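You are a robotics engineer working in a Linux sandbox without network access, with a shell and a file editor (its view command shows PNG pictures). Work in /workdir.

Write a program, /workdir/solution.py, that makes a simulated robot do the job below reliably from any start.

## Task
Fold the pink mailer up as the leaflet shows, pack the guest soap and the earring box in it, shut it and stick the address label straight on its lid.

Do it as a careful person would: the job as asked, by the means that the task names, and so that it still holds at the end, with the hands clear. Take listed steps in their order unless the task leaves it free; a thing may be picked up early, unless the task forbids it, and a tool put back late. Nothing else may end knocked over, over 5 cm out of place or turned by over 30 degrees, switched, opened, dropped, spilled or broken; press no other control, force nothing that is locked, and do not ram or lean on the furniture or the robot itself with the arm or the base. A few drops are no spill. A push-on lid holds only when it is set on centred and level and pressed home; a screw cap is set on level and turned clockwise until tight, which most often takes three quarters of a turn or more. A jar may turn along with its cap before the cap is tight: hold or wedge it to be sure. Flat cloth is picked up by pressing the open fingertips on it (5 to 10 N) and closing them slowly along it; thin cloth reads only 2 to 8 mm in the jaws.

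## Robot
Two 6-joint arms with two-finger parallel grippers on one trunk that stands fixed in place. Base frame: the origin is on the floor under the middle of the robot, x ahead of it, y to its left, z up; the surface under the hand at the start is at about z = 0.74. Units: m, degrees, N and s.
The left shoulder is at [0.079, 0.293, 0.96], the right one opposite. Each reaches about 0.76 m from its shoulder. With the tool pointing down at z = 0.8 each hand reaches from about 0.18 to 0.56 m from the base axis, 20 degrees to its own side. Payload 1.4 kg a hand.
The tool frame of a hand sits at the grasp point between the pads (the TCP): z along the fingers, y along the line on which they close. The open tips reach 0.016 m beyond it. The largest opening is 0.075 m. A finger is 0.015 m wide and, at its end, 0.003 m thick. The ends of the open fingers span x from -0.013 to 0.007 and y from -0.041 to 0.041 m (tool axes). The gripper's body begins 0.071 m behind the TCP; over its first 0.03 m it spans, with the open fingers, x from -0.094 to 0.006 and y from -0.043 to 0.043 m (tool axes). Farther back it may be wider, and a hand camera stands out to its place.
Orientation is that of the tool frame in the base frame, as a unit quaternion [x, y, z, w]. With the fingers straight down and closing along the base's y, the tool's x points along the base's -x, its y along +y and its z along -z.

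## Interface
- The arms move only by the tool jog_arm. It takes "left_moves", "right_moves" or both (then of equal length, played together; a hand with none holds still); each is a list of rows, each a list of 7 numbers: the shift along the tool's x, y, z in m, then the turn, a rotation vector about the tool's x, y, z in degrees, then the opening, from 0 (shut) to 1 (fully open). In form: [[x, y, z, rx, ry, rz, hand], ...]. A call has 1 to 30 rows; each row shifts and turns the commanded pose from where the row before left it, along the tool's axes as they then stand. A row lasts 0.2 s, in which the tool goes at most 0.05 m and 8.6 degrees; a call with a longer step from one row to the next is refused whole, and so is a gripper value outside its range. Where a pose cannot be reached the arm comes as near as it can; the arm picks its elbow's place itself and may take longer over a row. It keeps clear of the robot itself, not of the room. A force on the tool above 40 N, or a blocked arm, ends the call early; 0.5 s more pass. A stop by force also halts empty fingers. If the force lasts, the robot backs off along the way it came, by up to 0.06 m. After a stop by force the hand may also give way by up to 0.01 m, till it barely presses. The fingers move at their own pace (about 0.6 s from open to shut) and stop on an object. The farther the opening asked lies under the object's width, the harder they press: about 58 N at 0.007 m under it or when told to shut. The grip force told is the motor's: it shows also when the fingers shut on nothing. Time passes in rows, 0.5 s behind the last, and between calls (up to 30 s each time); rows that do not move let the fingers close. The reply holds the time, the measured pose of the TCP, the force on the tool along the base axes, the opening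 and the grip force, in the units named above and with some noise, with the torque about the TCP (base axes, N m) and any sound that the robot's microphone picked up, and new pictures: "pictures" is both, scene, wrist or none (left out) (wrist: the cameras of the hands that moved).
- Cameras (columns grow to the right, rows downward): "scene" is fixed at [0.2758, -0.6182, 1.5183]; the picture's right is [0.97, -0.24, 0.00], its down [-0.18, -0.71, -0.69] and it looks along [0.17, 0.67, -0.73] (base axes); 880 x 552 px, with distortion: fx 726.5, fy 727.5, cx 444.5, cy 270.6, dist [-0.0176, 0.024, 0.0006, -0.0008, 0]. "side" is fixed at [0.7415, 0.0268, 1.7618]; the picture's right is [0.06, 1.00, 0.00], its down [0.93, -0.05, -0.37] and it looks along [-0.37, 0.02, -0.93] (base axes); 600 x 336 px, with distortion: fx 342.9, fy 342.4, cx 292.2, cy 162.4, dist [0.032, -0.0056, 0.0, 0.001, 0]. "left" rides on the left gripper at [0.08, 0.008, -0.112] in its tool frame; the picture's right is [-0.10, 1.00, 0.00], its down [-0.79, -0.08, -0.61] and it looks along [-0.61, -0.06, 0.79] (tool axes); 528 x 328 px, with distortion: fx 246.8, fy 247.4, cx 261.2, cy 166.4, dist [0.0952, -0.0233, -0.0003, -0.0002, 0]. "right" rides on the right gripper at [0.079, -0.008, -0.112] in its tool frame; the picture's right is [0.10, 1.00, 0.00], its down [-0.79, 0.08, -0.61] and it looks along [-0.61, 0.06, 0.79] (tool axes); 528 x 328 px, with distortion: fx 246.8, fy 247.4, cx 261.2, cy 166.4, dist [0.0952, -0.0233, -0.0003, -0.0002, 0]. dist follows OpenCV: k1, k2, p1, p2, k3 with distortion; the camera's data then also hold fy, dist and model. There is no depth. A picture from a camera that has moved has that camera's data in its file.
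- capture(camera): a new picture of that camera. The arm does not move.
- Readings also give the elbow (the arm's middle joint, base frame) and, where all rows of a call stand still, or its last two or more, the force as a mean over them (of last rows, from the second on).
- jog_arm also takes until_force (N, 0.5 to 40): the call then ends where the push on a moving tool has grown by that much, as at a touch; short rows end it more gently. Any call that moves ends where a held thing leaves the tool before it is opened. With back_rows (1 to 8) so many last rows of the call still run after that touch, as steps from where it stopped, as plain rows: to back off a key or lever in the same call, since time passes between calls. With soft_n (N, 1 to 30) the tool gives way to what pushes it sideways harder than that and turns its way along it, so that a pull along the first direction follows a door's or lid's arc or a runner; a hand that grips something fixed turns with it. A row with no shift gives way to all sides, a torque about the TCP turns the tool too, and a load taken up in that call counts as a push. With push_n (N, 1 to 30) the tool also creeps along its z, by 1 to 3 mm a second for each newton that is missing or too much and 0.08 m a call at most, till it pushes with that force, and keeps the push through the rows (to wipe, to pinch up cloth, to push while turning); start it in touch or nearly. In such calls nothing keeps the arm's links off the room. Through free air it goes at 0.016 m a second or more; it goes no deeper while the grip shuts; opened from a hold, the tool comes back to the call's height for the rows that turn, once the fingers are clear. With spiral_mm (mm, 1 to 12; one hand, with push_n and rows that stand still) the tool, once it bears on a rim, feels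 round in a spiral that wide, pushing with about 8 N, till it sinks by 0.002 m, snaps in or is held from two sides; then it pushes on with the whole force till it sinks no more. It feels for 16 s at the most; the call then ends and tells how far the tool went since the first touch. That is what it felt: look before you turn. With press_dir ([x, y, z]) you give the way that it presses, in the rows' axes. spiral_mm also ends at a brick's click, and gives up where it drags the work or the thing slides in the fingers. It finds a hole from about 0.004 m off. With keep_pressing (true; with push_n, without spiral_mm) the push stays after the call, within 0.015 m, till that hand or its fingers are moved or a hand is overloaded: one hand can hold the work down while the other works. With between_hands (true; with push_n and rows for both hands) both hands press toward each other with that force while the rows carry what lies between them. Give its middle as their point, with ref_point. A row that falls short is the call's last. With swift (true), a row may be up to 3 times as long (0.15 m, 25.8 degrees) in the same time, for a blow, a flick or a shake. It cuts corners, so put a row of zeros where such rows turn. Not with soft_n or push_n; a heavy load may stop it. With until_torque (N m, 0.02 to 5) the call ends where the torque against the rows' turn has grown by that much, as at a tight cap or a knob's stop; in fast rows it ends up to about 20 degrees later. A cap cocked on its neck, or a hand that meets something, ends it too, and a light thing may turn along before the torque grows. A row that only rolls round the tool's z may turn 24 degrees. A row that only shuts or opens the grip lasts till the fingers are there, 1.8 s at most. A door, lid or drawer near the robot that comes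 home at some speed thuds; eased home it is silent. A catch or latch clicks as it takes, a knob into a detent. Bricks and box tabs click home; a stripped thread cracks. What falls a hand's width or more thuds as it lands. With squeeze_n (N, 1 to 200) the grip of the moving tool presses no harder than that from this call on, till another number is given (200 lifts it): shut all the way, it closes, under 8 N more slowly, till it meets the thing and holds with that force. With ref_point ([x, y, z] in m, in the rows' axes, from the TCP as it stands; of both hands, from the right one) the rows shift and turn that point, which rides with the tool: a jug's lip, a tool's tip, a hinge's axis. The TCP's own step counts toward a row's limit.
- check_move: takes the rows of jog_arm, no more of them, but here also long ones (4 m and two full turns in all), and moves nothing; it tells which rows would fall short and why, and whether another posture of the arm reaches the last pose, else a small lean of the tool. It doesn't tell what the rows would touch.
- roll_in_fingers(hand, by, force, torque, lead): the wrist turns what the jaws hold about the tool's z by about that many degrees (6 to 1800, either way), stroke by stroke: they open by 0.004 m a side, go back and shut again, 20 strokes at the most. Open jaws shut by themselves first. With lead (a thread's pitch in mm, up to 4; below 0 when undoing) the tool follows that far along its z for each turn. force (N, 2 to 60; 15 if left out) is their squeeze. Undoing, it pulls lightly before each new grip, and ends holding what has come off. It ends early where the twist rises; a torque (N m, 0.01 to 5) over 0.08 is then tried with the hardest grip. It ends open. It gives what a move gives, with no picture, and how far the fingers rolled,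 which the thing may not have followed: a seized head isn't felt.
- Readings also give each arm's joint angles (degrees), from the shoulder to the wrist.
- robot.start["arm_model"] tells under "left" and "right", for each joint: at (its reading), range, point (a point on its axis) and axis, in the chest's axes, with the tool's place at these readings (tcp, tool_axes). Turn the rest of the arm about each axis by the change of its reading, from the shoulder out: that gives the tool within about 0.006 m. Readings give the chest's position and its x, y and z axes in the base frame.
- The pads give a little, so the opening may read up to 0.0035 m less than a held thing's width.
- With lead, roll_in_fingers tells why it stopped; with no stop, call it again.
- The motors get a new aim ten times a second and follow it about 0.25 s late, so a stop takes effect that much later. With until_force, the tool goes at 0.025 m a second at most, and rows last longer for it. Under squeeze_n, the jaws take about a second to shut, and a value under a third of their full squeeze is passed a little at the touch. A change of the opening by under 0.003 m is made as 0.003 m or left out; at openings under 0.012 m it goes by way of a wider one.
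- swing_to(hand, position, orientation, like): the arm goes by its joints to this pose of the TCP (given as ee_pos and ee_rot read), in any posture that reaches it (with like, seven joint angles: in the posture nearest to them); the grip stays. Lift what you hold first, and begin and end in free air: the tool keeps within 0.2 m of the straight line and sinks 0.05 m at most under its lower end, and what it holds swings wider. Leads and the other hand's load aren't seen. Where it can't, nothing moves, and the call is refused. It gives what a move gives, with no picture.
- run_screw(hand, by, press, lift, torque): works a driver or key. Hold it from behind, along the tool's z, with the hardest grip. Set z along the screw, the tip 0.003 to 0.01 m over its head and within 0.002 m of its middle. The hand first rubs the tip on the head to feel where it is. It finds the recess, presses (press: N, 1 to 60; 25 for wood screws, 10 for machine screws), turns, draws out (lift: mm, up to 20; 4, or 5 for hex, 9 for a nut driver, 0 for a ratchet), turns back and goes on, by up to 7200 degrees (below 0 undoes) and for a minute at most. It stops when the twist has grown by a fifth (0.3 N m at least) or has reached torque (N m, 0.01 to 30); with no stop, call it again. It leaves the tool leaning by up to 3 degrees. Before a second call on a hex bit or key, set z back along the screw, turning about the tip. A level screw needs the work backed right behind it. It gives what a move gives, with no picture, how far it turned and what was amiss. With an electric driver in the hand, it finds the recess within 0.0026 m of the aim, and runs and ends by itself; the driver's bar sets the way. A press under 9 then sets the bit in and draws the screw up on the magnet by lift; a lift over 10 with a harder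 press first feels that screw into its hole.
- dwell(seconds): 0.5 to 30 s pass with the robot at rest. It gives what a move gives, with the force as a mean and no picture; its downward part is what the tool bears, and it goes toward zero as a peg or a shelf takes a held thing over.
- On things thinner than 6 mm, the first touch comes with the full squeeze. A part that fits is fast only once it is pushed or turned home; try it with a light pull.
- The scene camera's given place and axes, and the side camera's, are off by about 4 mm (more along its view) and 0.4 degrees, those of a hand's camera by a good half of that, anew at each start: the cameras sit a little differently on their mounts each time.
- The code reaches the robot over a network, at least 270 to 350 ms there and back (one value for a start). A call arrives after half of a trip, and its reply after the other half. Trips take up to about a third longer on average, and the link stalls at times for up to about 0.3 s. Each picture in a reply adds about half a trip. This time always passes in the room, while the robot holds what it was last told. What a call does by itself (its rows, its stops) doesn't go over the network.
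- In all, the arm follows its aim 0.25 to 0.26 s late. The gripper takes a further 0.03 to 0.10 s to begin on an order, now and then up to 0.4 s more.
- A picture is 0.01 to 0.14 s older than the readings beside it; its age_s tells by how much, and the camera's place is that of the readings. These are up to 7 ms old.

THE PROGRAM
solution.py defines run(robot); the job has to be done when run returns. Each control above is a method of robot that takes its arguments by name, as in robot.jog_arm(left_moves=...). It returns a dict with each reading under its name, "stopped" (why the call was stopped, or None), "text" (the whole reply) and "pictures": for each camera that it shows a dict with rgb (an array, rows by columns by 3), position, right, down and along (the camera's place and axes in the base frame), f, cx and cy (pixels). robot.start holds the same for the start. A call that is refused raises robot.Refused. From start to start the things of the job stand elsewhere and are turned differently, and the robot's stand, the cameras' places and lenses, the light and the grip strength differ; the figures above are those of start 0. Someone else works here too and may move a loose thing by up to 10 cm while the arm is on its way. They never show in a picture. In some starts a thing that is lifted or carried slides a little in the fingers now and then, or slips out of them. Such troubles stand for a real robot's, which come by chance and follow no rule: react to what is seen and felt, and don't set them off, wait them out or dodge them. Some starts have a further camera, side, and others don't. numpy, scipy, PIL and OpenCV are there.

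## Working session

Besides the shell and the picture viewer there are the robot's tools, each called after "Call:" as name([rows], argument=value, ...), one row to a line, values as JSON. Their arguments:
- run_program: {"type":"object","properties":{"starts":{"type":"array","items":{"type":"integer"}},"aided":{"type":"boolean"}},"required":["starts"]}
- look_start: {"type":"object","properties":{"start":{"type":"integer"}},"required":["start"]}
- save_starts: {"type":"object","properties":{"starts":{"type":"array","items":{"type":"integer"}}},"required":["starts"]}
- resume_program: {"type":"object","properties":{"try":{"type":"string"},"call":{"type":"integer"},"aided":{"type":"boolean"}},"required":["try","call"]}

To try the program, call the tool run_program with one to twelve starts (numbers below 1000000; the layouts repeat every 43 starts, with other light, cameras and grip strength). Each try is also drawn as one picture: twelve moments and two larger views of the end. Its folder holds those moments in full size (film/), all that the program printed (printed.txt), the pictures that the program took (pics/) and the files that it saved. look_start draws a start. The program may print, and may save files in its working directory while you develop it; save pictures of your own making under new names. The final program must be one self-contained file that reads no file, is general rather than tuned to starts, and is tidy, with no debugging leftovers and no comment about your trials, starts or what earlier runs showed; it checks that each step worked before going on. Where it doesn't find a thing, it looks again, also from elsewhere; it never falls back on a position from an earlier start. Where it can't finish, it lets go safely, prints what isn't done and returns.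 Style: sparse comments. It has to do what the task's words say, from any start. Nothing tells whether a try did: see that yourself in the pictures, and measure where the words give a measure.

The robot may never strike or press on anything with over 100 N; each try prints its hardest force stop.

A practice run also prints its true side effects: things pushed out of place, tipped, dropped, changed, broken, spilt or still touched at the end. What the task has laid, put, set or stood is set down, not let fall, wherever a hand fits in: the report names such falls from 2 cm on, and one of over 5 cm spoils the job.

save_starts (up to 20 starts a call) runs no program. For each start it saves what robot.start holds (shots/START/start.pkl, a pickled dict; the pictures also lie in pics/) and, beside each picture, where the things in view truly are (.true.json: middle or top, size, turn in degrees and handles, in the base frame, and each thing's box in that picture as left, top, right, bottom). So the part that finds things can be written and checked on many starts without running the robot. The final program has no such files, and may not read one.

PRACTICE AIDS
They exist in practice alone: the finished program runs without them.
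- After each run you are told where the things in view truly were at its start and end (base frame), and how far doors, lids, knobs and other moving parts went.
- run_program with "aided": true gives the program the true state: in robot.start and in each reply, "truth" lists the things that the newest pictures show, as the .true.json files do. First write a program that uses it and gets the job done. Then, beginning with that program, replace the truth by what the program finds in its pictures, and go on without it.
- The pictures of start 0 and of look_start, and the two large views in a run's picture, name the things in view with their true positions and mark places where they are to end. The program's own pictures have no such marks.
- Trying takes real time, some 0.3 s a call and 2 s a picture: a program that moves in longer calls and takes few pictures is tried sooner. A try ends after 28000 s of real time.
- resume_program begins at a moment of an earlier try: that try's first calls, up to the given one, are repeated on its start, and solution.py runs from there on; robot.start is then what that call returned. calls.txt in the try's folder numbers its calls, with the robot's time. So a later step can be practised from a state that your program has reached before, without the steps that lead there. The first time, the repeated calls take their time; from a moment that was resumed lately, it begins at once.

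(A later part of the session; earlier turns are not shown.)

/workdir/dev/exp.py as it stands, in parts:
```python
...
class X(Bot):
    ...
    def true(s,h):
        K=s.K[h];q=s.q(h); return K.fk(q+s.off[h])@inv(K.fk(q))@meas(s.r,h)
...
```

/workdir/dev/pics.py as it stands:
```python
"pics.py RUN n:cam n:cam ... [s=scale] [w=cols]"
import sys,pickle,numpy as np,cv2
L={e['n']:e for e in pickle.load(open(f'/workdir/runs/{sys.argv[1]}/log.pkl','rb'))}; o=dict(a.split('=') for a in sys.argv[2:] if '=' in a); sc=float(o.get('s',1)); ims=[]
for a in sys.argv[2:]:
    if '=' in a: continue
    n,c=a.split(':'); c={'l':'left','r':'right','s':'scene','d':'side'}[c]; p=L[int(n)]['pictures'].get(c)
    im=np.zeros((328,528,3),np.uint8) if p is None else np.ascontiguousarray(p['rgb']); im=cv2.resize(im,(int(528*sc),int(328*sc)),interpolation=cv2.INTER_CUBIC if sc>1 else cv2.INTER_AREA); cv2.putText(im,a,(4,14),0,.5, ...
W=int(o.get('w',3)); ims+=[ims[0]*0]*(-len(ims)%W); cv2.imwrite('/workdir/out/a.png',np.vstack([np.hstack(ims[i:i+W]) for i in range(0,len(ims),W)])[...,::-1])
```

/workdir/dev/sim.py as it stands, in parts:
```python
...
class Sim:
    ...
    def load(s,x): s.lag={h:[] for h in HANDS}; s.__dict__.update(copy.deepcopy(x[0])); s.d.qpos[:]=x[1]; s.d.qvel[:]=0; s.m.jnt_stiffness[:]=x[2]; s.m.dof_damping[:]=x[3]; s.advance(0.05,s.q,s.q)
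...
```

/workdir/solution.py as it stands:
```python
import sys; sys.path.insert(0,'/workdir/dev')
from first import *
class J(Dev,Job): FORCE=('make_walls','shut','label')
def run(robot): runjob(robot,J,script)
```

View /workdir/out/a.png

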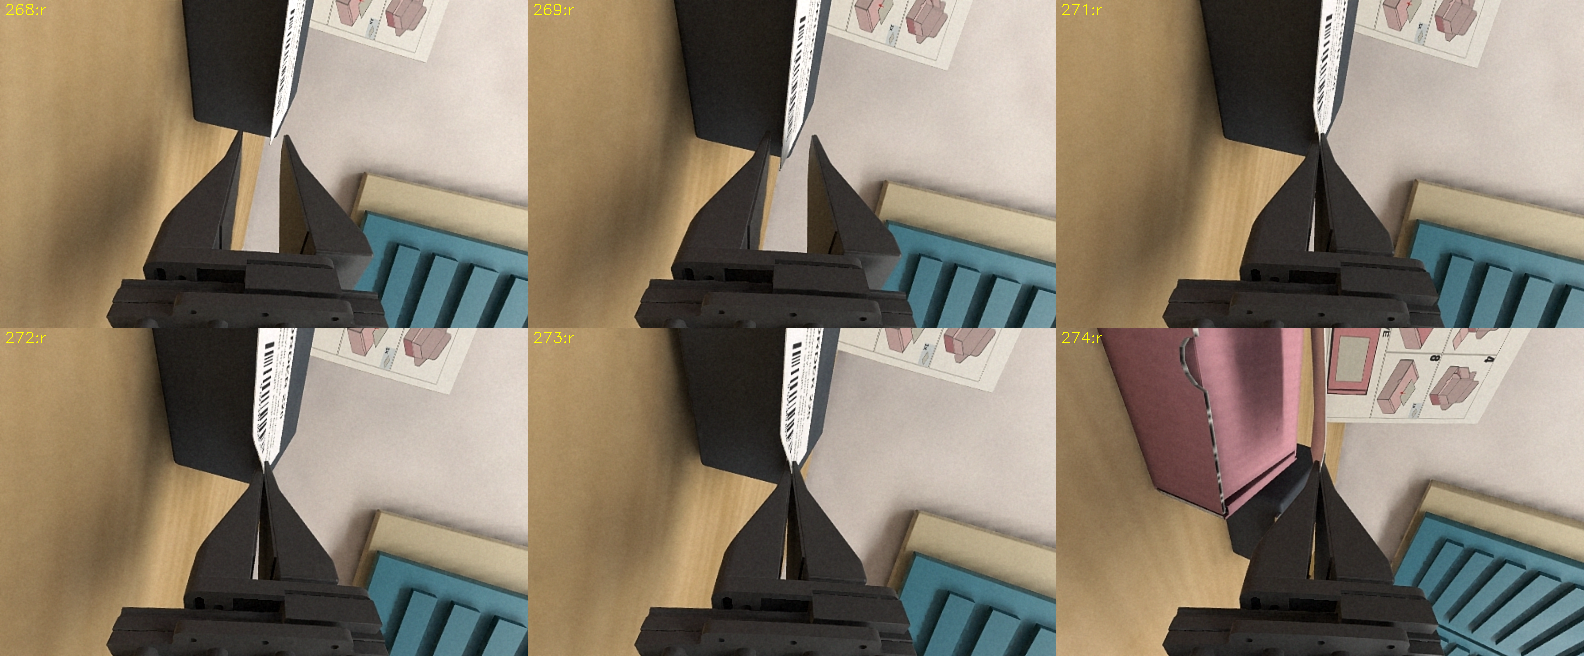

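```bash
cd /workdir; ls runs | awk -F_ '{print $1}' | uniq -c | tr '\n' ' '; grep -l -i "label(" runs/*/log.txt | tr '\n' ' '; ls runs/043*/ runs/041*/ | head -30; python3 - <<'E'
import json,glob
f=glob.glob('/workdir/shots/0/*/*.true.json')+glob.glob('/workdir/shots/0/*.true.json')
for x in f[:4]:
    d=json.load(open(x)); print(x[-20:],list(d)[:5])
    for k,v in d.items():
        if isinstance(v,list):
            for t in v:
                if isinstance(t,dict) and 'label' in t.get('name',''): print(t)
E
```

```text
      1 004       1 005       2 006       1 007       1 008       1 009       1 010       1 011       1 012       1 013       1 014       1 015       1 016       1 017       6 018       6 019       4 020       4 021       5 022       4 023       4 024       4 025       1 026       1 027       4 028       6 029       4 030       1 031       1 032       1 033       1 034       1 035       1 036       1 037       1 038       1 039       1 040      10 041       1 042      10 043       6 044       1 045       1 046       1 047       1 048       1 049       1 050       1 051       1 052       1 053      12 054      12 055      12 056       8 057       1 zz runs/028_start20/log.txt runs/028_start33/log.txt runs/028_start38/log.txt runs/028_start4/log.txt runs/029_start106/log.txt runs/029_start149/log.txt runs/029_start192/log.txt runs/029_start20/log.txt runs/029_start235/log.txt runs/029_start63/log.txt runs/030_start20/log.txt runs/030_start33/log.txt runs/030_start38/log.txt runs/030_start4/log.txt runs/033_start4/log.txt runs/034_start4/log.txt runs/035_start4/log.txt runs/036_start4/log.txt runs/037_start4/log.txt runs/038_start4/log.txt runs/039_start4/log.txt runs/040_start4/log.txt runs/041_start0/log.txt runs/041_start13/log.txt runs/041_start18/log.txt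 runs/041_start20/log.txt runs/041_start4/log.txt runs/041_start6/log.txt runs/041_start61/log.txt runs/041_start63/log.txt runs/043_start0/log.txt runs/043_start1/log.txt runs/043_start13/log.txt runs/043_start18/log.txt runs/043_start20/log.txt runs/043_start21/log.txt runs/043_start25/log.txt runs/043_start36/log.txt runs/043_start4/log.txt runs/043_start6/log.txt runs/055_start87/log.txt runs/055_start96/log.txt runs/056_start134/log.txt runs/057_start171/log.txt runs/057_start172/log.txt runs/057_start177/log.txt runs/057_start182/log.txt runs/041_start0/:
calls.txt
film.png
log.txt
printed.txt
solution.py
states.pkl

runs/041_start1/:
calls.txt
film.png
log.pkl
log.txt
printed.txt
solution.py
states.pkl

runs/041_start13/:
calls.txt
film.png
log.txt
printed.txt
solution.py
states.pkl

runs/041_start18/:
calls.txt
film.png
log.txt
printed.txt
s/000_side.true.json ['time_s', 'things']
{'name': 'address label', 'centre': [0.536, -0.235, 0.815], 'size': [0.09, 0.066, 0.0], 'yaw': -65.0, 'tilt': 0, 'foot_top_z': [0.815, 0.816], 'box': [174, 207, 213, 243]}
/000_scene.true.json ['time_s', 'things']
{'name': 'address label', 'centre': [0.536, -0.235, 0.815], 'size': [0.09, 0.066, 0.0], 'yaw': -65.0, 'tilt': 0, 'foot_top_z': [0.815, 0.816], 'box': [532, 375, 632, 461]}
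/000_right.true.json ['time_s', 'things']
{'name': 'address label', 'centre': [0.536, -0.235, 0.815], 'size': [0.09, 0.066, 0.0], 'yaw': -65.0, 'tilt': 0, 'foot_top_z': [0.815, 0.816]}
s/000_left.true.json ['time_s', 'things']
{'name': 'address label', 'centre': [0.536, -0.235, 0.815], 'size': [0.09, 0.066, 0.0], 'yaw': -65.0, 'tilt': 0, 'foot_top_z': [0.815, 0.816], 'box': [-19, 199, 17, 236]}
```

```bash
cd /workdir; for r in 041_start0 041_start13 041_start18 041_start20 041_start4 041_start6 041_start61 041_start63 043_start0 043_start1 043_start13 043_start20 043_start36 055_start96 055_start87; do echo == $r; grep -E "take_label|pull|feeder" runs/$r/log.txt | grep -v "capture" | sed -E 's/ [A-Za-z]{1,3}=[-0-9]+//g' | cut -c1-200 | head -9; done 2>&1 | head -120; grep -n -A28 "def take_label" runs/043_start0/solution.py dev/job_ctx11.py | cut -c1-220 | head -70
```

```text
== 041_start0
32 89s clear:179 l[-206.8  -15.9  138.3] F[ 3  5 -1] w75.0 r[203.2 -57.4 140.4] F[-2  4  1] w74.6 M(-3,-2,-1) feeder(207,161,37,19,t0)
38 107s clear:179 l[-208.7  -13.8  140.4] F[ 2  4 -1] w74.3 r[203.4 -57.9 140. ] F[-1  3 -1] w74.6 M(-2,-2,0) feeder(207,161,37,18,t0)
52 138s go:59 r[  0.8 -24.9  81.2] F[ 0 10 -9] w0.2 M(-249,-43,-17) label(-1,-5,79,-1,t0) feeder(-0,46,37,-1,t0)
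55 145s go:59 r[  1.  -25.9  79.8] F[  0   8 -15] w0.2 M(-249,-43,-17) label(-2,-10,79,-2,t0) feeder(-0,40,37,-2,t0)
56 148s go:59 r[ -2.6 -21.6  76.5] F[ -1 -13   6] w0.9 M(-249,-43,-17) label(-2,-6,78,-2,t0) feeder(-1,44,37,-2,t0)
57 150s go:59 r[ -2.2 -21.   77.5] F[ 1  2 -6] w0.2 M(-249,-43,-17) label(-3,-5,78,-2,t0) feeder(-1,45,37,-2,t0)
58 152s go:59 r[ -1.3 -26.3  79.9] F[  1   9 -16] w0.2 M(-249,-43,-17) label(-4,-10,79,-3,t0) feeder(-1,39,37,-3,t0)
59 154s go:59 r[ -3.1 -24.2  77.1] F[ 3 -7  0] w0.9 M(-249,-43,-17) label(-4,-9,79,-3,t0) feeder(-1,41,37,-3,t0)
60 156s go:59 r[ -2.1 -23.5  76.5] F[ -3 -14   7] w0.2 M(-249,-43,-17) label(-3,-9,78,-2,t0) feeder(-1,42,37,-2,t0)
== 041_start13
66 204s clear:179 l[-194.8  -73.4  137.3] F[ 0  0 -2] w75.0 r[207.7  -3.4 139.5] F[-1  2 -1] w74.8 M(10,21,-3,t10) feeder(206,218,37,-16,t0)
117 360s go:59 r[ -0.8 -22.8  78.7] F[ -3   7 -15] w0.1 M(-71,-234,17,t34) label(1,0,79,1,t0) feeder(1,50,37,1,t0)
118 362s go:59 r[ -0.1 -24.5  79.3] F[ -2   8 -17] w0.1 M(-71,-233,16,t37) label(1,-2,79,1,t0) feeder(1,48,37,1,t0)
122 370s go:59 r[  0.8 -24.5  79.4] F[ -1   5 -14] w0.1 M(-72,-234,16,t38) label(2,-2,79,1,t0) feeder(1,48,38,1,t0)
123 372s go:59 r[  4.2 -22.7  75.8] F[  4 -11   2] w0.6 M(-71,-238,16,t30) label(2,-2,78,2,t0) feeder(1,48,38,2,t0)
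124 374s go:59 r[  4.5 -22.4  76.4] F[-2 -2 -6] w0.1 M(-71,-237,16,t32) label(3,-2,78,2,t0) feeder(1,48,37,2,t0)
125 376s go:59 r[  2.  -23.8  80.3] F[ -1   5 -18] w0.1 M(-72,-235,16,t38) label(3,-2,80,2,t1) feeder(1,48,38,2,t1)
126 379s go:59 r[  4.1 -22.7  75.8] F[-3 -1 -1] w1.4 M(-71,-237,16,t33) label(4,-3,79,2,t0) feeder(2,47,37,2,t0)
127 381s go:59 r[  3.2 -22.2  75.7] F[ 3 -7  1] w0.1 M(-71,-237,16,t32) label(2,-1,78,1,t0) feeder(1,48,37,1,t0)
== 041_start18
== 041_start20
== 041_start4
108 337s pinch_label:545 r[ 14.7 -20.2  75.9] F[-2  0  0] w0.2 M(-126,-233,14,t26) label(-0,0,78,-0,t0) feeder(-0,50,37,-0,t0)
109 339s go:59 r[ 13.8 -26.6  79.5] F[ -1   6 -13] w0.2 M(-127,-229,14,t36) label(0,-6,79,-0,t0) feeder(1,43,37,-0,t0)
110 341s go:59 r[ 13.7 -25.8  81. ] F[  1   0 -14] w0.2 M(-127,-229,14,t36) label(0,-6,80,-0,t0) feeder(1,43,38,-0,t0)
111 342s go:59 r[ 13.2 -20.8  91.4] F[  0   4 -15] w0.2 M(-128,-226,14,t40) label(0,-1,88,-0,t5) feeder(0,45,43,-0,t5)
112 344s go:59 r[ 16.6 -25.6  75.8] F[ -1 -15   8] w0.2 M(-126,-232,14,t28) label(0,-6,79,-0,t0) feeder(1,43,38,-0,t0)
113 346s go:59 r[ 16.4 -25.7  79.5] F[ -1   3 -12] w0.2 M(-127,-228,14,t36) label(1,-6,79,1,t0) feeder(1,44,37,1,t0)
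114 349s go:59 r[ 17.3 -23.9  76.1] F[ -3 -11   2] w0.8 M(-126,-232,14,t27) label(2,-6,79,1,t0) feeder(1,45,37,1,t0)
116 353s go:59 r[ 15.1 -25.5  79.7] F[ -2   5 -13] w0.2 M(-127,-228,14,t36) label(2,-6,79,1,t0) feeder(1,44,37,1,t0)
117 356s go:59 r[ 18.8 -22.4  75.8] F[  3 -13   7] w0.6 M(-127,-235,14,t21) label(3,-3,79,1,t0) feeder(2,47,37,1,t0)
== 041_start6
99 315s pinch_label:545 r[ 16.2 -20.1  76.1] F[ 3 -2 -1] w0.2 M(-342,167,-9,t46) label(1,1,78,-0,t0) feeder(1,51,37,-0,t0)
== 041_start61
109 352s pinch_label:545 r[  4.1 -25.1  77.1] F[ -3 -10   2] w0.3 M(-314,-247,26,t41) label(1,1,80,0,t0) feeder(1,50,37,0,t0)
110 354s go:59 r[  4.1 -26.   76.4] F[  2 -10   3] w0.6 M(-314,-247,26,t41) label(0,1,79,0,t0) feeder(1,50,38,0,t0)
111 356s go:59 r[  5.3 -23.6  78.1] F[ 1  4 -8] w0.3 M(-314,-247,26,t41) label(4,3,80,2,t0) feeder(2,52,37,2,t0)
112 358s go:59 r[  2.  -29.4  83.1] F[  1   6 -18] w0.3 M(-314,-247,26,t41) label(2,-5,82,2,t1) feeder(-0,44,38,2,t1)
113 360s go:59 r[  6.  -25.7  77.7] F[-3 -8 -3] w0.9 M(-314,-247,26,t41) label(2,-2,81,2,t0) feeder(1,47,37,2,t0)
115 364s go:59 r[  4.3 -28.4  84.2] F[  0   5 -16] w0.3 M(-314,-247,26,t41) label(3,-4,84,3,t2) feeder(-0,44,39,3,t2)
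116 368s go:59 r[  8.  -25.2  78.3] F[ 1 -9  4] w0.9 M(-314,-247,26,t41) label(4,1,81,5,t3) feeder(2,50,41,5,t3)
117 370s go:59 r[  9.8 -25.1  77.4] F[ 4  5 -9] w0.3 M(-314,-247,26,t41) label(8,-1,80,5,t0) feeder(3,49,37,5,t0)
118 372s go:59 r[  3.6 -29.1  84.3] F[  1   6 -17] w0.3 M(-314,-247,26,t41) label(3,-6,84,4,t2) feeder(-1,42,39,4,t2)
== 041_start63
99 312s go:59 r[-28.7 -23.5  80.4] F[  2  12 -10] w0.0 M(-252,-147,-23,t41) label(0,-2,79,-1,t0) feeder(-0,47,37,-1,t0)
102 318s go:59 r[-29.7 -24.5  80.1] F[  3  11 -14] w0.0 M(-252,-147,-23,t41) label(-2,-4,79,-1,t0) feeder(-1,44,37,-1,t0)
104 324s go:59 r[-31.4 -22.3  75.9] F[ -4 -10   4] w0.0 M(-254,-147,-24,t41) label(-0,-3,78,-1,t0) feeder(-0,45,37,-1,t0)
105 326s go:59 r[-30.5 -24.6  79.8] F[  3  10 -14] w0.0 M(-254,-147,-24,t41) label(-2,-4,79,-2,t0) feeder(-0,42,37,-1,t0)
107 331s go:59 r[-30.1 -19.7  79.5] F[ 2  0 -4] w0.0 M(-254,-147,-24,t41) label(2,-1,80,-2,t5) feeder(-1,43,37,-2,t0)
== 043_start0
109 332s go:65 r[ 32.3 -23.9  80.9] F[  1  10 -15] w0.0 M(-252,-10,-20,t47) label(-1,-4,79,-1,t0) feeder(1,46,37,-1,t0)
111 337s go:65 r[ 28.7 -22.6  77.8] F[ 5 -3 -2] w0.0 M(-252,-10,-20,t47) feeder(-0,47,37,-1,t0)
112 338s go:65 r[ 30.2 -25.2  81.2] F[  2   8 -14] w0.0 M(-252,-10,-20,t47) label(-2,-5,79,-2,t0) feeder(-1,46,37,-2,t0)
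113 341s go:65 r[ 28.8 -23.1  79.9] F[-1 -8  1] w0.0 M(-252,-10,-20,t47) label(-2,-4,80,-1,t0) feeder(1,46,37,-1,t0)
== 043_start1
100 296s go:65 r[-30.8 -21.  101.7] F[ 0  0 -3] w0.0 M(-314,-202,15,t23) label(1,-1,87,-1,t19) feeder(-1,49,37,-0,t0)
== 043_start13
59 182s pinch_label:565 r[ 30.9 -20.5  75.6] F[ 3 -3  0] w0.1 M(-190,-231,11,t20) label(-0,1,78,0,t0) feeder(0,51,37,0,t0)
60 184s go:65 r[ 33.1 -27.3  85. ] F[ 1  0 -4] w0.1 M(-190,-231,11,t20) label(3,-6,84,1,t11) feeder(3,43,37,1,t0)
== 043_start20
68 207s go:65 r[ 31.  -23.2  80.5] F[  4  10 -14] w0.0 M(-279,-42,-37,t21) label(-2,-1,79,-1,t0) feeder(-1,48,37,-1,t0)
== 043_start36
76 209s go:65 r[-30.6 -25.7  80.7] F[  0   6 -18] w0.0 M(-306,-239,43,t20) label(2,-3,80,2,t1) feeder(0,46,38,2,t1)
77 212s go:65 r[-30.8 -22.8  77.7] F[-1 -9 -1] w0.0 M(-306,-239,43,t20) label(0,-4,80,-0,t0) feeder(-1,46,37,-0,t0)
== 055_start96
300 737s take_label:935 l[-334.8 -103.   170.7] F[0 3 0] w75.0 r[465.1  16.8 141.7] F[-3 -5 -1] w74.8 M(-7,-3,1)
301 742s take_label:939 r[514.  -12.3  79.3] F[-3 -2  3] w24.0 M(-7,-3,1)
302 744s take_label:940 r[498.2  15.8  80.5] F[ 0 -2  1] w24.0 M(-7,-3,1)
303 745s take_label:941 r[498.9  15.6  78. ] F[-2 -3  3] w24.0 M(-7,-3,1)
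304 748s take_label:943 r[499.2  15.3  75.5] F[ 1 -2  1] w0.0 M(-7,-3,1) label(460,22,78,27,t0)
305 750s take_label:944 r[501.8  14.8  81.1] F[  2   5 -16] w0.0 M(-7,-3,1) label(459,22,80,27,t1) feeder(437,66,38,27,t1)
306 751s take_label:945 r[499.6  14.9 125.6] F[ 0  1 -2] w0.0 M(-7,-3,1) label(459,21,120,28,t25) feeder(448,58,37,28,t0)
== 055_start87
166 425s roll_side:480 r[244.1  13.7  21.4] F[-2 -1 -2] w0.0 M(14,1,-3) label(332,32,68,-23,t0) feeder(350,78,37,-23,t0) STOP row 15 (right hand): the force on the tool passed its limit at 4
```

```bash
cd /workdir; for r in 028_start20 028_start33 028_start38 028_start4 029_start106 029_start149 029_start192 029_start20 029_start235 029_start63; do echo == $r; grep -E "label\(" runs/$r/log.txt | sed -E 's/ [A-Za-z]{1,3}=[-0-9]+//g; s/ M\([^)]*\)//; s/ +/ /g' | cut -c1-150 | head -7; done 2>&1 | head -90; cat runs/029_start20/solution.py | head -60 | cut -c1-200
```

```text
== 028_start20
8 28s script:18 r[ -0.4 -17.7 78.6] F[ 0 -6 4] w0.2 label(0,0,78,-0,t0)
9 30s script:19 r[ 1.6 -19.7 80.5] F[ 4 9 -7] w0.2 label(-0,-1,78,-1,t0)
10 32s script:19 r[ 1.7 -27.6 81.9] F[ 0 12 -10] w0.2 label(-1,-9,79,-1,t0)
11 35s script:19 r[ 0.7 -44.8 83.7] F[ 1 9 -15] w0.2 label(-2,-26,80,-2,t0)
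12 38s script:19 r[ -0.1 -48.9 102.2] F[ 3 7 -18] w0.2 label(-2,-31,95,-2,t9)
13 42s script:21 r[21.7 -5.8 88.8] F[ 3 -19 12] w0.2 soap(35,305,10,87,t0) box(-349,174,10,-31,t0) label(46,11,89,-43,t11)
14 44s script:22 r[19. -1.6 82.9] F[ 4 -21 15] w0.2 box(-356,176,10,-30,t0) label(45,15,85,-45,t7)
== 028_start33
8 27s script:18 r[ 14.2 -17.8 76.9] F[3 0 1] w0.3 label(-2,-9,84,1,t65)
9 29s script:19 r[ 15. -19.9 82.8] F[-2 0 -2] w0.3 label(-3,-6,89,1,t53)
10 31s script:19 r[ 15.3 -26.7 94.1] F[ 1 1 -4] w0.3 label(-3,-13,100,1,t53)
11 34s script:19 r[ 14.8 -35.2 115.2] F[ 1 0 -2] w0.3 label(-2,-22,121,1,t53)
12 36s script:19 r[ 14.8 -35.9 145.2] F[ 1 1 -2] w0.3 label(-2,-22,151,1,t53)
13 40s script:21 r[ 15.1 -22.6 57.1] F[ 0 -2 4] w0.3 label(-2,-8,59,3,t46)
14 43s script:22 r[ 15.3 -21.4 33. ] F[0 0 3] w0.3 label(-2,-8,35,3,t46)
== 028_start38
8 27s script:18 r[ 2.7 -18.8 80.6] F[ 3 -13 10] w0.3 label(-0,1,81,0,t0)
9 29s script:19 r[ 5.3 -20.4 82.5] F[ 0 11 -8] w0.3 label(-0,0,81,0,t0)
10 31s script:19 r[ 7.4 -31.3 84.1] F[ -1 9 -13] w0.3 label(3,-12,82,-1,t0)
11 34s script:19 r[ 8.8 -53.1 87.7] F[ 1 7 -17] w0.3 label(5,-34,84,-1,t1)
12 36s script:19 r[ 9.5 -56.8 112.9] F[ 1 2 -16] w0.3 label(7,-39,103,-1,t13)
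13 40s script:21 r[33.2 -4.4 98. ] F[ 5 -2 -3] w0.3 box(-262,116,9,46,t0) label(71,7,95,-72,t30) STOP row 14 (right hand): the force on the tool passe
== 028_start4
8 29s script:18 r[ 0.6 -18.7 76.7] F[ 0 -1 -1] w0.4 label(0,-0,80,-0,t0)
9 31s script:19 r[ 0.1 -23.8 77.7] F[-3 11 -9] w0.4 label(1,-4,80,-0,t0)
10 33s script:19 r[ 2.1 -33.3 78.6] F[ -1 9 -11] w0.4 label(3,-14,80,1,t0)
11 36s script:19 r[ 5.8 -51.3 80.6] F[ 0 7 -17] w0.9 label(7,-32,81,1,t0)
12 39s script:19 r[ 7.4 -57.6 101.4] F[ -1 5 -18] w1.5 label(9,-40,98,-0,t10)
13 42s script:21 r[ 35.7 -18. 101.5] F[-1 0 -4] w0.0 box(-221,126,9,-61,t0) label(99,-30,96,-88,t44) STOP row 13 (right hand): the force on the tool p
== 029_start106
8 27s script:23 r[ 34.3 -19.4 75.2] F[-4 -5 4] w0.0 label(0,-0,77,-0,t0)
9 29s script:32 r[ 35.7 -21.4 76. ] F[ 1 11 0] w0.0 label(-0,-1,77,-0,t0) feeder(0,49,37,-0,t0)
10 31s script:32 r[ 36.3 -29.2 75.2] F[-2 16 1] w0.0 label(0,-7,76,-1,t3) feeder(1,45,40,-1,t3)
11 34s script:32 r[ 37.3 -44.6 75.7] F[ 0 14 0] w0.0 label(2,-22,77,-3,t0) feeder(5,28,37,-3,t0)
12 36s script:32 r[ 38.8 -58.3 75.5] F[-2 15 1] w0.0 label(4,-35,77,-3,t0) feeder(6,15,37,-3,t0)
13 38s script:36 r[ 38.8 -60. 76.2] F[ 0 13 -3] w0.0 label(4,-38,77,-3,t0) feeder(6,13,37,-3,t0)
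14 40s script:36 r[ 38.6 -61.6 76.9] F[ 1 11 -7] w0.0 label(4,-39,77,-3,t0) feeder(7,11,37,-3,t0)
== 029_start149
8 27s script:23 r[ 0.4 -19.1 75.2] F[-2 -2 3] w0.0 label(-0,0,78,0,t0)
9 29s script:41 r[ 0.9 -19. 74.2] F[-5 -3 6] w0.0 label(-0,0,77,0,t0)
11 32s script:41 r[ 1.2 -18.9 75.6] F[2 7 0] w0.0 label(-0,0,78,0,t0)
12 34s turn:27 r[ -0.1 -19. 74.8] F[-3 -5 4] w0.3 label(-0,0,77,0,t0)
13 36s turn:27 r[ -0.1 -18.8 77.9] F[ 0 -1 4] w0.0 label(3,-3,85,-1,t35) feeder(1,50,37,0,t0)
14 39s turn:27 r[ 6.2 -20.7 73.2] F[ 1 1 -3] w0.0 label(8,-7,83,-1,t50)
15 41s turn:27 r[ 3.9 -19.6 72.5] F[-1 -3 3] w0.0 label(6,-6,82,-2,t54)
== 029_start192
8 28s script:23 r[ -0.2 -24.8 76.3] F[ 0 -1 1] w0.3 label(0,-0,77,-0,t0)
9 30s script:37 r[ 5. -48.7 80.8] F[ 0 10 -10] w0.0 label(1,-21,79,4,t0) feeder(-3,29,37,4,t0)
== 029_start20
8 28s script:23 r[ -0.6 -19.3 74.7] F[ 0 -4 2] w0.0 label(0,0,77,0,t0)
9 30s script:32 r[ 1.9 -21.9 75.1] F[ 1 13 0] w0.0 label(-0,-1,76,-1,t0) feeder(0,49,37,0,t0)
10 32s script:32 r[ 2.5 -30.7 75.1] F[ 0 12 0] w0.0 label(1,-9,76,-3,t0) feeder(3,41,37,-3,t0)
11 34s script:32 r[ 3.7 -45.2 74.9] F[ 0 13 1] w0.0 label(2,-23,76,-3,t0) feeder(4,27,37,-3,t0)
12 37s script:32 r[ 4.3 -59.3 74.6] F[ 0 13 -1] w0.0 label(3,-37,76,-3,t0) feeder(5,13,37,-3,t0)
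13 39s script:36 r[ 4.1 -60.6 75. ] F[-1 8 0] w0.0 label(3,-39,77,-3,t0) feeder(5,11,37,-3,t0)
14 41s script:36 r[ 3.8 -62.2 76. ] F[ 0 9 -4] w0.0 label(4,-41,77,-3,t0) feeder(6,9,37,-3,t0)
== 029_start235
8 28s script:23 r[ 1.4 -12. 73.5] F[-3 -4 2] w0.3 label(0,0,77,0,t0)
9 30s script:34 r[-0.4 -7.6 74.2] F[ -1 -24 7] w0.3 label(1,2,77,0,t0) feeder(0,51,38,1,t0)
10 33s script:34 r[ 1.6 -10.2 74.2] F[ 4 8 -1] w0.3 label(0,1,77,0,t0) feeder(0,51,37,0,t0)
11 35s script:34 r[ 4. -16.2 74.1] F[ 1 18 -1] w0.3 label(1,-3,76,-1,t1) feeder(1,48,38,-1,t1)
12 37s script:34 r[ 4.7 -32.5 74. ] F[ 1 13 0] w0.3 label(2,-20,77,-1,t0) feeder(2,30,37,-1,t0)
13 39s script:36 r[ 4.6 -33.7 74.3] F[-1 10 -1] w0.3 label(2,-21,77,-1,t0) feeder(2,29,37,-1,t0)
14 41s script:36 r[ 4.3 -35.1 75. ] F[ 1 12 -3] w0.3 label(2,-22,77,-1,t0) feeder(2,28,37,-1,t0)
== 029_start63
8 28s script:23 r[ -0.5 -19.3 75.2] F[ 0 -3 3] w0.0 label(0,-0,78,-0,t0)
9 31s turn:27 r[ -0.8 -18.7 78.2] F[-1 -4 -1] w0.0 label(0,-0,80,-0,t0)
10 34s turn:27 r[ -1.3 -17.3 80.6] F[ 3 0 -2] w0.0 label(0,-0,83,-0,t0)
11 37s turn:27 r[ -0.7 -15.6 82.8] F[-2 -3 -2] w0.0 label(0,-0,85,-0,t0)
12 40s turn:27 r[ -0. -13.3 85.2] F[-4 -6 -1] w0.0 label(0,-0,86,-0,t0)
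15 46s script:36 r[ 3.1 -15.3 94.2] F[ -6 -5 -14] w0.0 label(1,-0,87,-0,t0) feeder(1,50,38,-0,t0)
import sys; sys.path.insert(0,'/workdir/dev')
from harness import *
from job import *
from first import *
RES=None
class J(Aided,Job): pass
rim=panel_rim([(-45,-33),(45,-33),(45,33),(-45,33)],3); rim[:,0,2]=0
def grip(turn,pitch,side):
    z=rot(Z*turn)@(Y*cos(pitch)-Z*sin(pitch)); return facing(z,side*np.cross(z,Z))
def script(j):
    pitch,x,y,sq,acts={20:(6,0,-20,200,'back up'),63:(12,0,-20,200,'peel up'),106:(6,34,-20,200,'back up'),149:(12,0,-20,200,'down roll side up'),192:(10,0,-25,7,'jerk'),235:(8,0,-12,200,'fwd up')}[st
    j.find_blank(); j.calibrate(); j.lock()
    t=j.robot.O.get('address label') or common.load(20)[1]['address label']
    j.M=j.bias@flat_pose(1000*t['centre'][0],1000*t['centre'][1],t['yaw'])
    j.run(Stroke(j,'right',upright(Y,25),gap=OPEN).arrive((0,-30,130),130),pictures='wrist')
    if not isinstance(j.robot.rb,Fake):
        v=j.view('right'); v.T=j.camera('right',v); v.pink=v.log.min(2); v.dark=-9
        T,_,good=v.fit(inv(v.T)@j.M@pose((0,0,75.3)),rim,(22,12,6,3,3),[15]*3+[2]*3); P=v.T@T
        M=pose(P[:3,3]-Z*75,rot(Z*yaw_of(P))); j.bias=M@inv(j.M)@j.bias; j.M=M
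    R=grip(-15,pitch,1)if pitch>10 and 0 else grip(0,pitch,1); p=vec(x,y,75+(-10-y)*sin(pitch)); z=R[:,2]
    st=Stroke(j,'right',R,gap=24).arrive(p-35*z*(1,1,0),150).to(p,step=8); j.run(st,pictures='wrist')
    j.run(st.to(2*p-st.reached()).wait(1),pictures='wrist'); base=st.p.copy()
    j.run(st.to(gap=0).wait(3),pictures='wrist',squeeze_n=sq)
    go=lambda s:j.run(s.wait(1),pictures='wrist')
    H=vec(0,-10,75)
    def turn(v,c):
        T=about(c,v); go(st.to(at(T,st.p),T[:3,:3]@st.R,rows=3))
    for a in acts.split():
        j.robot.say('  ',a)
        try:
            if a=='back':
                for d in (6,10,14,14): go(st.by(-Y*d,step=3))
            if a=='fwd':
                for d in (10,-10,-10,-15): go(st.by(Y*d,step=3))
            if a=='up':
                for d in (4,6,10): go(st.by(Z*d,step=3))
            if a=='jerk': go(st.by(vec(0,-25,25),step=40))
            if a=='peel':
                for d in (15,15,15,15): turn(-X*d,H)
            if a=='down':
                for d in (-4,-4,8): go(st.by(Z*d,step=3))
            if a=='roll':
                for d in (10,10,-30,10): turn(Y*d,H)
            if a=='side':
                for d in (20,-20): go(st.by(X*d,step=4))
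        except Unreachable as e: j.robot.say('  unreachable')
def run(robot): runjob(robot,J,script,RES)
```

```bash
cd /workdir; for r in 041_start18 041_start20 041_start6 043_start0 043_start1 043_start13 043_start18 043_start20 043_start21 043_start25 043_start36 043_start4 043_start6; do echo == $r; grep -E "label\(" runs/$r/log.txt | sed -E 's/ [A-Za-z]{1,3}=[-0-9]+//g; s/ M\([^)]*\)//; s/ +/ /g' | cut -c1-130 | head -5; done 2>&1 | head -80; grep -n -A22 "def pinch_label" dev/job_ctx11.py | cut -c1-200; grep -n -A16 "def take_label\|def peel" dev/job_ctx11.py | cut -c1-200
```

```text
== 041_start18
105 332s pinch_label:543 r[-25.9 -22. 78.3] F[ 0 -2 3] w23.6 label(-0,0,76,-0,t0)
107 336s pinch_label:545 r[-28.2 -20.9 79. ] F[ 1 -1 0] w0.1 label(1,2,81,-0,t6)
108 338s go:59 r[-28.8 -19.1 107.4] F[-2 2 -5] w0.1 label(-0,0,97,-4,t29)
109 340s label:90 r[-31.5 -30.1 131.5] F[-1 3 -3] w0.1 label(-2,-11,121,-3,t30)
110 343s clear:179 l[-202. -60.2 139. ] F[1 4 0] w75.0 r[211. -14.6 140.1] F[ 0 1 -2] w74.5 label(184,-41,106,-37,t88)
== 041_start20
95 301s pinch_label:543 r[ 30.1 -18.7 82.6] F[-3 -4 3] w24.6 label(0,-0,76,0,t0)
96 303s pinch_label:544 r[ 29.8 -19.8 78. ] F[-1 -1 2] w24.6 label(0,-0,75,0,t0)
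97 304s pinch_label:545 r[ 29.2 -19.7 76.4] F[ 1 -1 3] w0.0 label(0,-0,78,0,t0)
98 306s go:59 r[ 29.8 -19.2 103.1] F[ 2 2 -4] w0.0 label(0,-2,92,3,t24)
99 308s label:90 r[ 32.6 -30.5 127.6] F[ 3 3 -4] w0.0 label(2,-12,117,2,t24)
== 041_start6
99 315s pinch_label:545 r[ 16.2 -20.1 76.1] F[ 3 -2 -1] w0.2 label(1,1,78,-0,t0) feeder(1,51,37,-0,t0)
100 317s go:59 r[ 16.7 -19.5 77.9] F[ 0 -1 0] w0.2 label(0,1,81,-0,t2)
101 319s go:59 r[ 16.9 -19.4 78.2] F[-3 0 3] w0.2 label(1,-2,86,2,t46)
102 321s go:59 r[ 15.3 -19.6 102.3] F[ 2 1 -4] w0.2 label(0,-2,110,2,t45)
103 323s label:90 r[ 14.4 -31. 126.2] F[ 0 1 -3] w0.2 label(-1,-14,135,2,t45)
== 043_start0
108 330s pinch_label:565 r[ 33.3 -19.4 77.6] F[0 0 2] w0.0 label(0,-0,78,0,t0)
109 332s go:65 r[ 32.3 -23.9 80.9] F[ 1 10 -15] w0.0 label(-1,-4,79,-1,t0) feeder(1,46,37,-1,t0)
110 335s go:65 r[ 28.3 -22.8 77.2] F[ -1 -12 3] w0.3 label(-1,-4,78,-1,t0)
112 338s go:65 r[ 30.2 -25.2 81.2] F[ 2 8 -14] w0.0 label(-2,-5,79,-2,t0) feeder(-1,46,37,-2,t0)
113 341s go:65 r[ 28.8 -23.1 79.9] F[-1 -8 1] w0.0 label(-2,-4,80,-1,t0) feeder(1,46,37,-1,t0)
== 043_start1
93 281s pinch_label:565 r[-29.9 -20.1 83.8] F[ 0 -5 5] w0.0 label(-1,1,78,-0,t0)
94 283s go:65 r[-31.3 -20.6 100.5] F[ 0 1 -3] w0.0 label(0,0,87,-1,t19)
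95 285s go:65 r[-27.8 -20.6 83.9] F[ 1 -5 3] w0.0 label(2,1,79,-0,t0)
96 288s go:65 r[-28.6 -20.6 83.6] F[ 5 -4 5] w0.0 label(2,1,78,-0,t0)
97 290s go:65 r[-30.6 -20.7 100.7] F[-1 0 -3] w0.0 label(1,-1,87,-1,t18)
== 043_start13
59 182s pinch_label:565 r[ 30.9 -20.5 75.6] F[ 3 -3 0] w0.1 label(-0,1,78,0,t0) feeder(0,51,37,0,t0)
60 184s go:65 r[ 33.1 -27.3 85. ] F[ 1 0 -4] w0.1 label(3,-6,84,1,t11) feeder(3,43,37,1,t0)
61 187s go:65 r[ 29.5 -20.7 77.7] F[-1 0 1] w0.1 label(-2,1,81,-2,t2)
62 189s go:65 r[ 28.9 -21.2 80.3] F[ 0 1 -5] w0.1 label(-1,0,81,0,t7)
63 191s go:65 r[ 28.2 -21.4 105.2] F[ 1 1 -4] w0.1 label(-2,-2,96,3,t24)
== 043_start18
68 204s pinch_label:565 r[-31. -20.9 76.4] F[ 0 -1 0] w0.1 label(-1,2,80,-0,t5) feeder(1,50,37,-0,t0)
69 206s go:65 r[-31.8 -19.3 104.8] F[-1 0 -4] w0.1 label(-2,-0,97,-3,t24)
70 208s label:89 r[-34.8 -28.9 130.4] F[-1 2 -3] w0.1 label(-3,-9,123,-2,t24)
71 208s label:89 label(-2,-10,123,-2,t24)
72 212s clear:188 l[-192.3 -79.5 140.2] F[ 0 -1 1] w75.0 r[211.7 12.3 139.6] F[ 2 -3 0] w75.0 label(198,-40,113,-100,t90)
== 043_start20
65 202s pinch_label:563 r[ 30.2 -19.3 82.5] F[-1 -3 3] w23.9 label(-0,-0,76,0,t0)
66 203s pinch_label:564 r[ 30.3 -19.6 77.9] F[-1 -4 2] w23.9 label(-0,-0,75,0,t0)
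67 205s pinch_label:565 r[ 30.2 -19.9 76.6] F[-2 -3 2] w0.0 label(-0,-0,78,0,t0)
68 207s go:65 r[ 31. -23.2 80.5] F[ 4 10 -14] w0.0 label(-2,-1,79,-1,t0) feeder(-1,48,37,-1,t0)
69 210s go:65 r[ 27.1 -21.3 76.1] F[ -1 -11 0] w0.2 label(-2,-1,78,-1,t0)
== 043_start21
127 397s pinch_label:565 r[ 31.1 -20.4 76.7] F[ 1 -2 1] w0.0 label(0,1,78,0,t0)
128 399s go:65 r[ 33.1 -23.5 81.4] F[ 3 9 -14] w0.0 label(-1,-1,79,-1,t0) feeder(-0,49,37,-1,t0)
129 402s go:65 r[ 29.1 -22.2 75.7] F[ -5 -10 4] w0.9 label(-1,-1,78,-1,t0)
131 406s go:65 r[ 30.8 -24.3 81.4] F[ 4 9 -14] w0.0 label(-2,-1,79,-2,t0) feeder(-0,49,37,-2,t0)
132 409s go:65 r[ 28. -22.4 78.6] F[ 1 -7 0] w0.0 label(-2,-1,80,-2,t0) feeder(-1,49,37,-2,t0)
== 043_start25
108 330s pinch_label:565 r[ 30.8 -20.7 77.2] F[ 1 -1 2] w0.0 label(-0,0,78,0,t0)
109 332s go:65 r[ 30.3 -21.5 99.4] F[ 1 0 -3] w0.0 label(-1,-4,90,2,t22) feeder(3,43,37,1,t0)
110 334s label:89 r[ 28.4 -32.1 130.1] F[ 0 3 -5] w0.0 label(-3,-15,120,4,t24)
111 334s label:89 label(-2,-16,120,4,t24)
112 341s clear:188 l[-206.5 -33.9 140.6] F[ 0 1 -1] w74.9 r[208.4 -37.9 142. ] F[ 0 1 -1] w74.5 label(251,-30,117,133,t90)
== 043_start36
75 208s pinch_label:565 r[-30.9 -20.2 75.9] F[ 2 -2 0] w0.0 label(0,0,78,-0,t0)
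76 209s go:65 r[-30.6 -25.7 80.7] F[ 0 6 -18] w0.0 label(2,-3,80,2,t1) feeder(0,46,38,2,t1)
77 212s go:65 r[-30.8 -22.8 77.7] F[-1 -9 -1] w0.0 label(0,-4,80,-0,t0) feeder(-1,46,37,-0,t0)
78 214s go:65 r[-33.4 -19.4 80.1] F[ 1 -1 3] w0.0 label(-2,3,81,1,t7)
79 216s go:65 r[-33.5 -19.5 105. ] F[ 0 2 -5] w0.0 label(-2,-0,96,-2,t23)
== 043_start4
102 329s pinch_label:565 r[-30.5 -21.8 77.3] F[-1 0 2] w0.0 label(0,0,78,-0,t0)
103 331s go:65 r[-30.5 -26.4 80.6] F[ -3 9 -14] w0.0 label(2,-4,79,2,t0) feeder(1,47,37,2,t0)
104 334s go:65 r[-29.3 -22.7 78.8] F[ 0 -2 0] w0.0 label(2,-3,80,-1,t15) feeder(1,47,37,1,t0)
105 336s go:65 r[-32.3 -20.9 79.9] F[ 2 -1 3] w0.0 label(-1,3,80,3,t5)
106 338s go:65 r[-31.1 -21. 101.5] F[-1 2 -5] w0.0 label(-1,-0,91,1,t22)
== 043_start6
83 256s pinch_label:565 r[ 30.3 -20.1 76.1] F[-3 -2 1] w0.0 label(1,1,78,-0,t0)
84 258s go:65 r[ 30.4 -20.4 101.4] F[ 0 0 -2] w0.0 label(-1,-2,92,3,t23) feeder(2,50,37,-0,t0)
85 260s label:89 r[ 30.9 -31.6 127.4] F[ 3 -1 -3] w0.0 label(1,-13,118,4,t23)
87 265s clear:188 l[-205.9 -37. 141. ] F[1 0 0] w75.0 r[204.6 -36.1 138.1] F[ 0 1 -2] w75.0 label(292,-22,79,110,t89)
560:    def pinch_label(self, R):
561-        p = vec(-31 * np.sign(R[0, 0]) - 6 * R[0, 2], -20, FEEDER - 10 * R[2, 2])
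562-        stroke = Stroke(self, "right", R, gap=24).arrive(p - 35 * R[:, 2] * (1, 1, 0), 150)
563-        self.run(stroke.to(p, step=8), pictures="wrist")
564-        self.run(stroke.to(p + 0.6 * (p - stroke.reached())).wait(1))
565-        self.run(stroke.to(gap=0).wait(2), squeeze_n=200, pictures="wrist")
566-        return stroke
567-
568-    def lay_label(self, R, grip):
569-        centre = vec(20, 0, LID)
570-        p = centre + grip
571-        stroke = Stroke(self, "right", R).arrive(p + 45 * Z, 160)
572-        self.run(stroke, pictures="wrist")
573-        self.run(stroke.to(p + 20 * Z).wait(1), pictures="wrist")
574-        self.run(stroke.to(p + 8 * Z, step=5).wait(1), pictures="wrist")
575-        pin = self.pin("left", centre + (-28, 22, 0), 6, 130, lean=30, tilt=-5, heading=25)
576-        self.run(pin, pictures="wrist")
577-        self.run(stroke.to(gap=8).by(3 * Z).wait(1), pictures="wrist")
578-        self.run(stroke.by(-30 * R[:, 2] * (1, 1, 0), step=6), pictures="wrist")
579-        self.run(stroke.by(vec(30, -5, 30), step=20).by(vec(130, 0, 10), step=35), pictures="wrist")
580-        self.run(self.aside("right", 130), pin.to(rows=1).by(vec(-20, 0, 25)))
581-        pin = self.pin("left", centre + (30, 22, 0), 6, 80, lean=20)
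582-        for x, y in ((0, 22), (0, 0), (30, 0), (30, -22), (0, -22), (-30, -22), (-30, 0)):
```

```bash
cd /workdir; cat > /tmp/lt.py <<'E'
import sys,pickle,numpy as np
np.set_printoptions(suppress=True,precision=2,linewidth=200)
L=pickle.load(open(f'/workdir/runs/{sys.argv[1]}/log.pkl','rb')); a,b=map(int,sys.argv[2].split('-'))
for e in L:
    if a<=e['n']<=b:
        T={t['name']:t for t in e.get('truth') or []}; l=T.get('address label'); f=T.get('label feeder')
        print(e['n'],e['tag'],np.array(e['right_contact_force']),np.array(e['right_moment']),e['right_width'],e['right_grasp_force'],e.get('heard',''),l and (l['centre'],l['size'],l['yaw'],l['tilt'],l['foot_top_z']),f and (f['centre'],f['tilt'],f['size']))
E
python3 /tmp/lt.py 057_start171 232-253; python3 /tmp/lt.py 057_start172 269-277; python3 dev/pics.py 057_start171 232:r 234:r 235:r 236:r 241:r 243:r 243:l 245:r 254:l
```

```text
232 take_label:1246 [-1.9 -0.4  4.3] [0.05 0.1  0.07] 0.0241 0.1  ([0.496, -0.241, 0.815], [0.09, 0.066, 0.0], -108.0, 0, [0.815, 0.816]) ([0.544, -0.257, 0.777], 0, [0.12, 0.118, 0.075])
233 take_label:1247 [-2.3 -0.7  4.7] [ 0.16 -0.02  0.01] 0.0241 0.0  ([0.496, -0.241, 0.815], [0.09, 0.066, 0.0], -108.0, 0, [0.815, 0.816]) ([0.544, -0.257, 0.777], 0, [0.12, 0.118, 0.075])
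234 take_label:1248 [-3.4 -1.3  5.6] [0.21 0.16 0.21] 0.0237 0.1  ([0.496, -0.241, 0.815], [0.09, 0.066, 0.0], -108.0, 0, [0.815, 0.816]) ([0.544, -0.257, 0.777], 0, [0.12, 0.118, 0.075])
235 take_label:1250 [-2.  -0.2  2.6] [ 0.07  0.   -0.15] 0.0 49.6  ([0.496, -0.241, 0.818], [0.09, 0.066, 0.0], -108.0, 0, [0.815, 0.822]) ([0.544, -0.257, 0.777], 0, [0.12, 0.118, 0.075])
236 take_label:1251 [ 2.4  0.5 -4.2] [ 0.07 -0.07  0.  ] 0.0 50.2  ([0.493, -0.241, 0.831], [0.09, 0.066, 0.0], -111.0, 22, [0.815, 0.848]) ([0.544, -0.257, 0.777], 0, [0.12, 0.118, 0.075])
237 take_label:1252 [ 1.4  1.6 -3.5] [ 0.04 -0.11 -0.03] 0.0 49.9  ([0.493, -0.24, 0.86], [0.09, 0.066, 0.0], -112.0, 24, [0.842, 0.877]) ([0.544, -0.257, 0.777], 0, [0.12, 0.118, 0.075])
238 lay_label:1257 [-0.9  0.   2.3] [-0.08  0.07  0.02] 0.0004 50.5  ([0.46, -0.012, 0.849], [0.09, 0.066, 0.0], -92.0, 30, [0.829, 0.869]) None
239 watch:234 [-0.1 -0.6  2.9] [-0.08  0.06  0.05] 0.0004 50.0  ([0.46, -0.012, 0.848], [0.09, 0.066, 0.0], -92.0, 30, [0.828, 0.868]) None
240 lay_label:1260 [-1.5 -1.3  2.5] [-0.03  0.04 -0.05] 0.0 50.1  ([0.477, -0.016, 0.819], [0.09, 0.066, 0.0], -83.0, 26, [0.803, 0.834]) None
241 lay_label:1261 [-1.4 -2.9  3.3] [-0.03  0.   -0.06] 0.0 50.2  ([0.48, -0.016, 0.81], [0.09, 0.066, 0.0], -82.0, 8, [0.803, 0.818]) None
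242 lay_label:1264 [-1.2 -0.9  1.9] [-0.02  0.03 -0.03] 0.0004 50.7  ([0.48, -0.016, 0.81], [0.09, 0.066, 0.0], -82.0, 8, [0.803, 0.818]) None
243 lay_label:1265 [-1.5 -1.9  2.3] [0.03 0.07 0.04] 0.0004 49.6  ([0.48, -0.015, 0.81], [0.09, 0.066, 0.0], -81.0, 18, [0.802, 0.818]) None
244 lay_label:1266 [ 1.2  2.1 -3.7] [ 0.02 -0.01 -0.04] 0.0104 0.0  ([0.479, -0.016, 0.808], [0.09, 0.066, 0.0], -81.0, 9, [0.802, 0.813]) None
245 lay_label:1267 [ 1.6  1.6 -3.7] [-0.08  0.05  0.06] 0.0104 0.1  ([0.478, -0.016, 0.802], [0.09, 0.066, 0.0], -82.0, 0, [0.801, 0.803]) None
246 lay_label:1268 [ 1.8  1.  -3.2] [-0.08  0.03  0.07] 0.0104 0.1  ([0.478, -0.016, 0.802], [0.09, 0.066, 0.0], -82.0, 3, [0.8, 0.803]) None
247 lay_label:1269 [ 2.3  0.6 -2.5] [-0.07  0.03  0.08] 0.0104 0.1  ([0.478, -0.016, 0.802], [0.09, 0.066, 0.0], -82.0, 3, [0.8, 0.803]) None
248 lay_label:1270 [ 2.7  2.2 -3.9] [ 0.03 -0.04  0.08] 0.0104 0.2  ([0.478, -0.016, 0.802], [0.09, 0.066, 0.0], -82.0, 3, [0.8, 0.803]) None
249 retreat:284 [ 1.4  0.7 -2.2] [-0.01 -0.08 -0.01] 0.0 36.9  ([0.478, -0.016, 0.802], [0.09, 0.066, 0.0], -82.0, 3, [0.8, 0.803]) None
250 smooth_label:1273 [ 3.9 -0.7  1. ] [ 0.04 -0.02  0.03] 0.0751 0.1  ([0.478, -0.016, 0.802], [0.09, 0.066, 0.0], -82.0, 3, [0.8, 0.803]) ([0.544, -0.257, 0.777], 0, [0.12, 0.118, 0.075])
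251 smooth_label:1281 [2.4 0.3 0.5] [ 0.02 -0.01  0.05] 0.0751 0.1  ([0.478, -0.016, 0.802], [0.09, 0.066, 0.0], -82.0, 3, [0.8, 0.803]) None
252 smooth_label:1281 [2.3 0.5 0.2] [0.04 0.01 0.04] 0.0751 0.1  ([0.478, -0.016, 0.802], [0.09, 0.066, 0.0], -82.0, 3, [0.8, 0.803]) None
253 smooth_label:1281 [ 1.2 -0.3  0.3] [0.04 0.04 0.05] 0.0751 0.0  ([0.478, -0.016, 0.802], [0.09, 0.066, 0.0], -82.0, 3, [0.8, 0.803]) None
269 take_label:1247 [-2.8 -0.4  2.6] [-0.03 -0.08  0.03] 0.024 0.0  ([0.537, -0.235, 0.815], [0.09, 0.066, 0.0], -65.0, 0, [0.815, 0.816]) ([0.582, -0.214, 0.777], 0, [0.12, 0.118, 0.075])
270 take_label:1248 [-1.7  0.3  3.3] [-0.04 -0.08  0.02] 0.024 0.0  ([0.537, -0.235, 0.815], [0.09, 0.066, 0.0], -65.0, 0, [0.815, 0.816]) ([0.582, -0.214, 0.777], 0, [0.12, 0.118, 0.075])
271 take_label:1250 [-4.9 -1.   3.8] [-0.06 -0.07 -0.31] 0.0 57.8  ([0.537, -0.235, 0.818], [0.09, 0.066, 0.0], -65.0, 0, [0.815, 0.821]) ([0.582, -0.214, 0.777], 0, [0.12, 0.118, 0.075])
272 take_label:1251 [  8.2   2.9 -13.7] [-0.16  0.02  0.08] 0.0 57.7  ([0.533, -0.235, 0.819], [0.09, 0.066, 0.0], -66.0, 0, [0.815, 0.823]) ([0.579, -0.215, 0.777], 0, [0.12, 0.118, 0.075])
273 take_label:1252 [  6.4   1.8 -17.8] [-0.3   0.05  0.1 ] 0.0 58.0  ([0.528, -0.238, 0.827], [0.09, 0.066, 0.0], -67.0, 5, [0.821, 0.834]) ([0.571, -0.22, 0.782], 5, [0.12, 0.118, 0.075])
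274 lay_label:1257 [-0.8  0.9  2.5] [-0.02  0.08  0.04] 0.0 57.9  ([0.479, -0.011, 0.845], [0.09, 0.066, 0.0], -91.0, 30, [0.825, 0.865]) None
275 watch:234 [-1.3 -0.3  1.8] [-0.02  0.08  0.04] 0.0 57.7  ([0.48, -0.011, 0.846], [0.09, 0.066, 0.0], -90.0, 30, [0.826, 0.866]) None
276 lay_label:1260 [-1.  -1.   2.2] [-0.06  0.09  0.09] 0.0 57.9  ([0.484, -0.012, 0.816], [0.09, 0.066, 0.0], -94.0, 22, [0.803, 0.83]) None
277 lay_label:1261 [-2.  -1.4  2.8] [-0.07  0.07  0.06] 0.0 57.6  ([0.488, -0.012, 0.809], [0.09, 0.066, 0.0], -94.0, 6, [0.803, 0.815]) None
```

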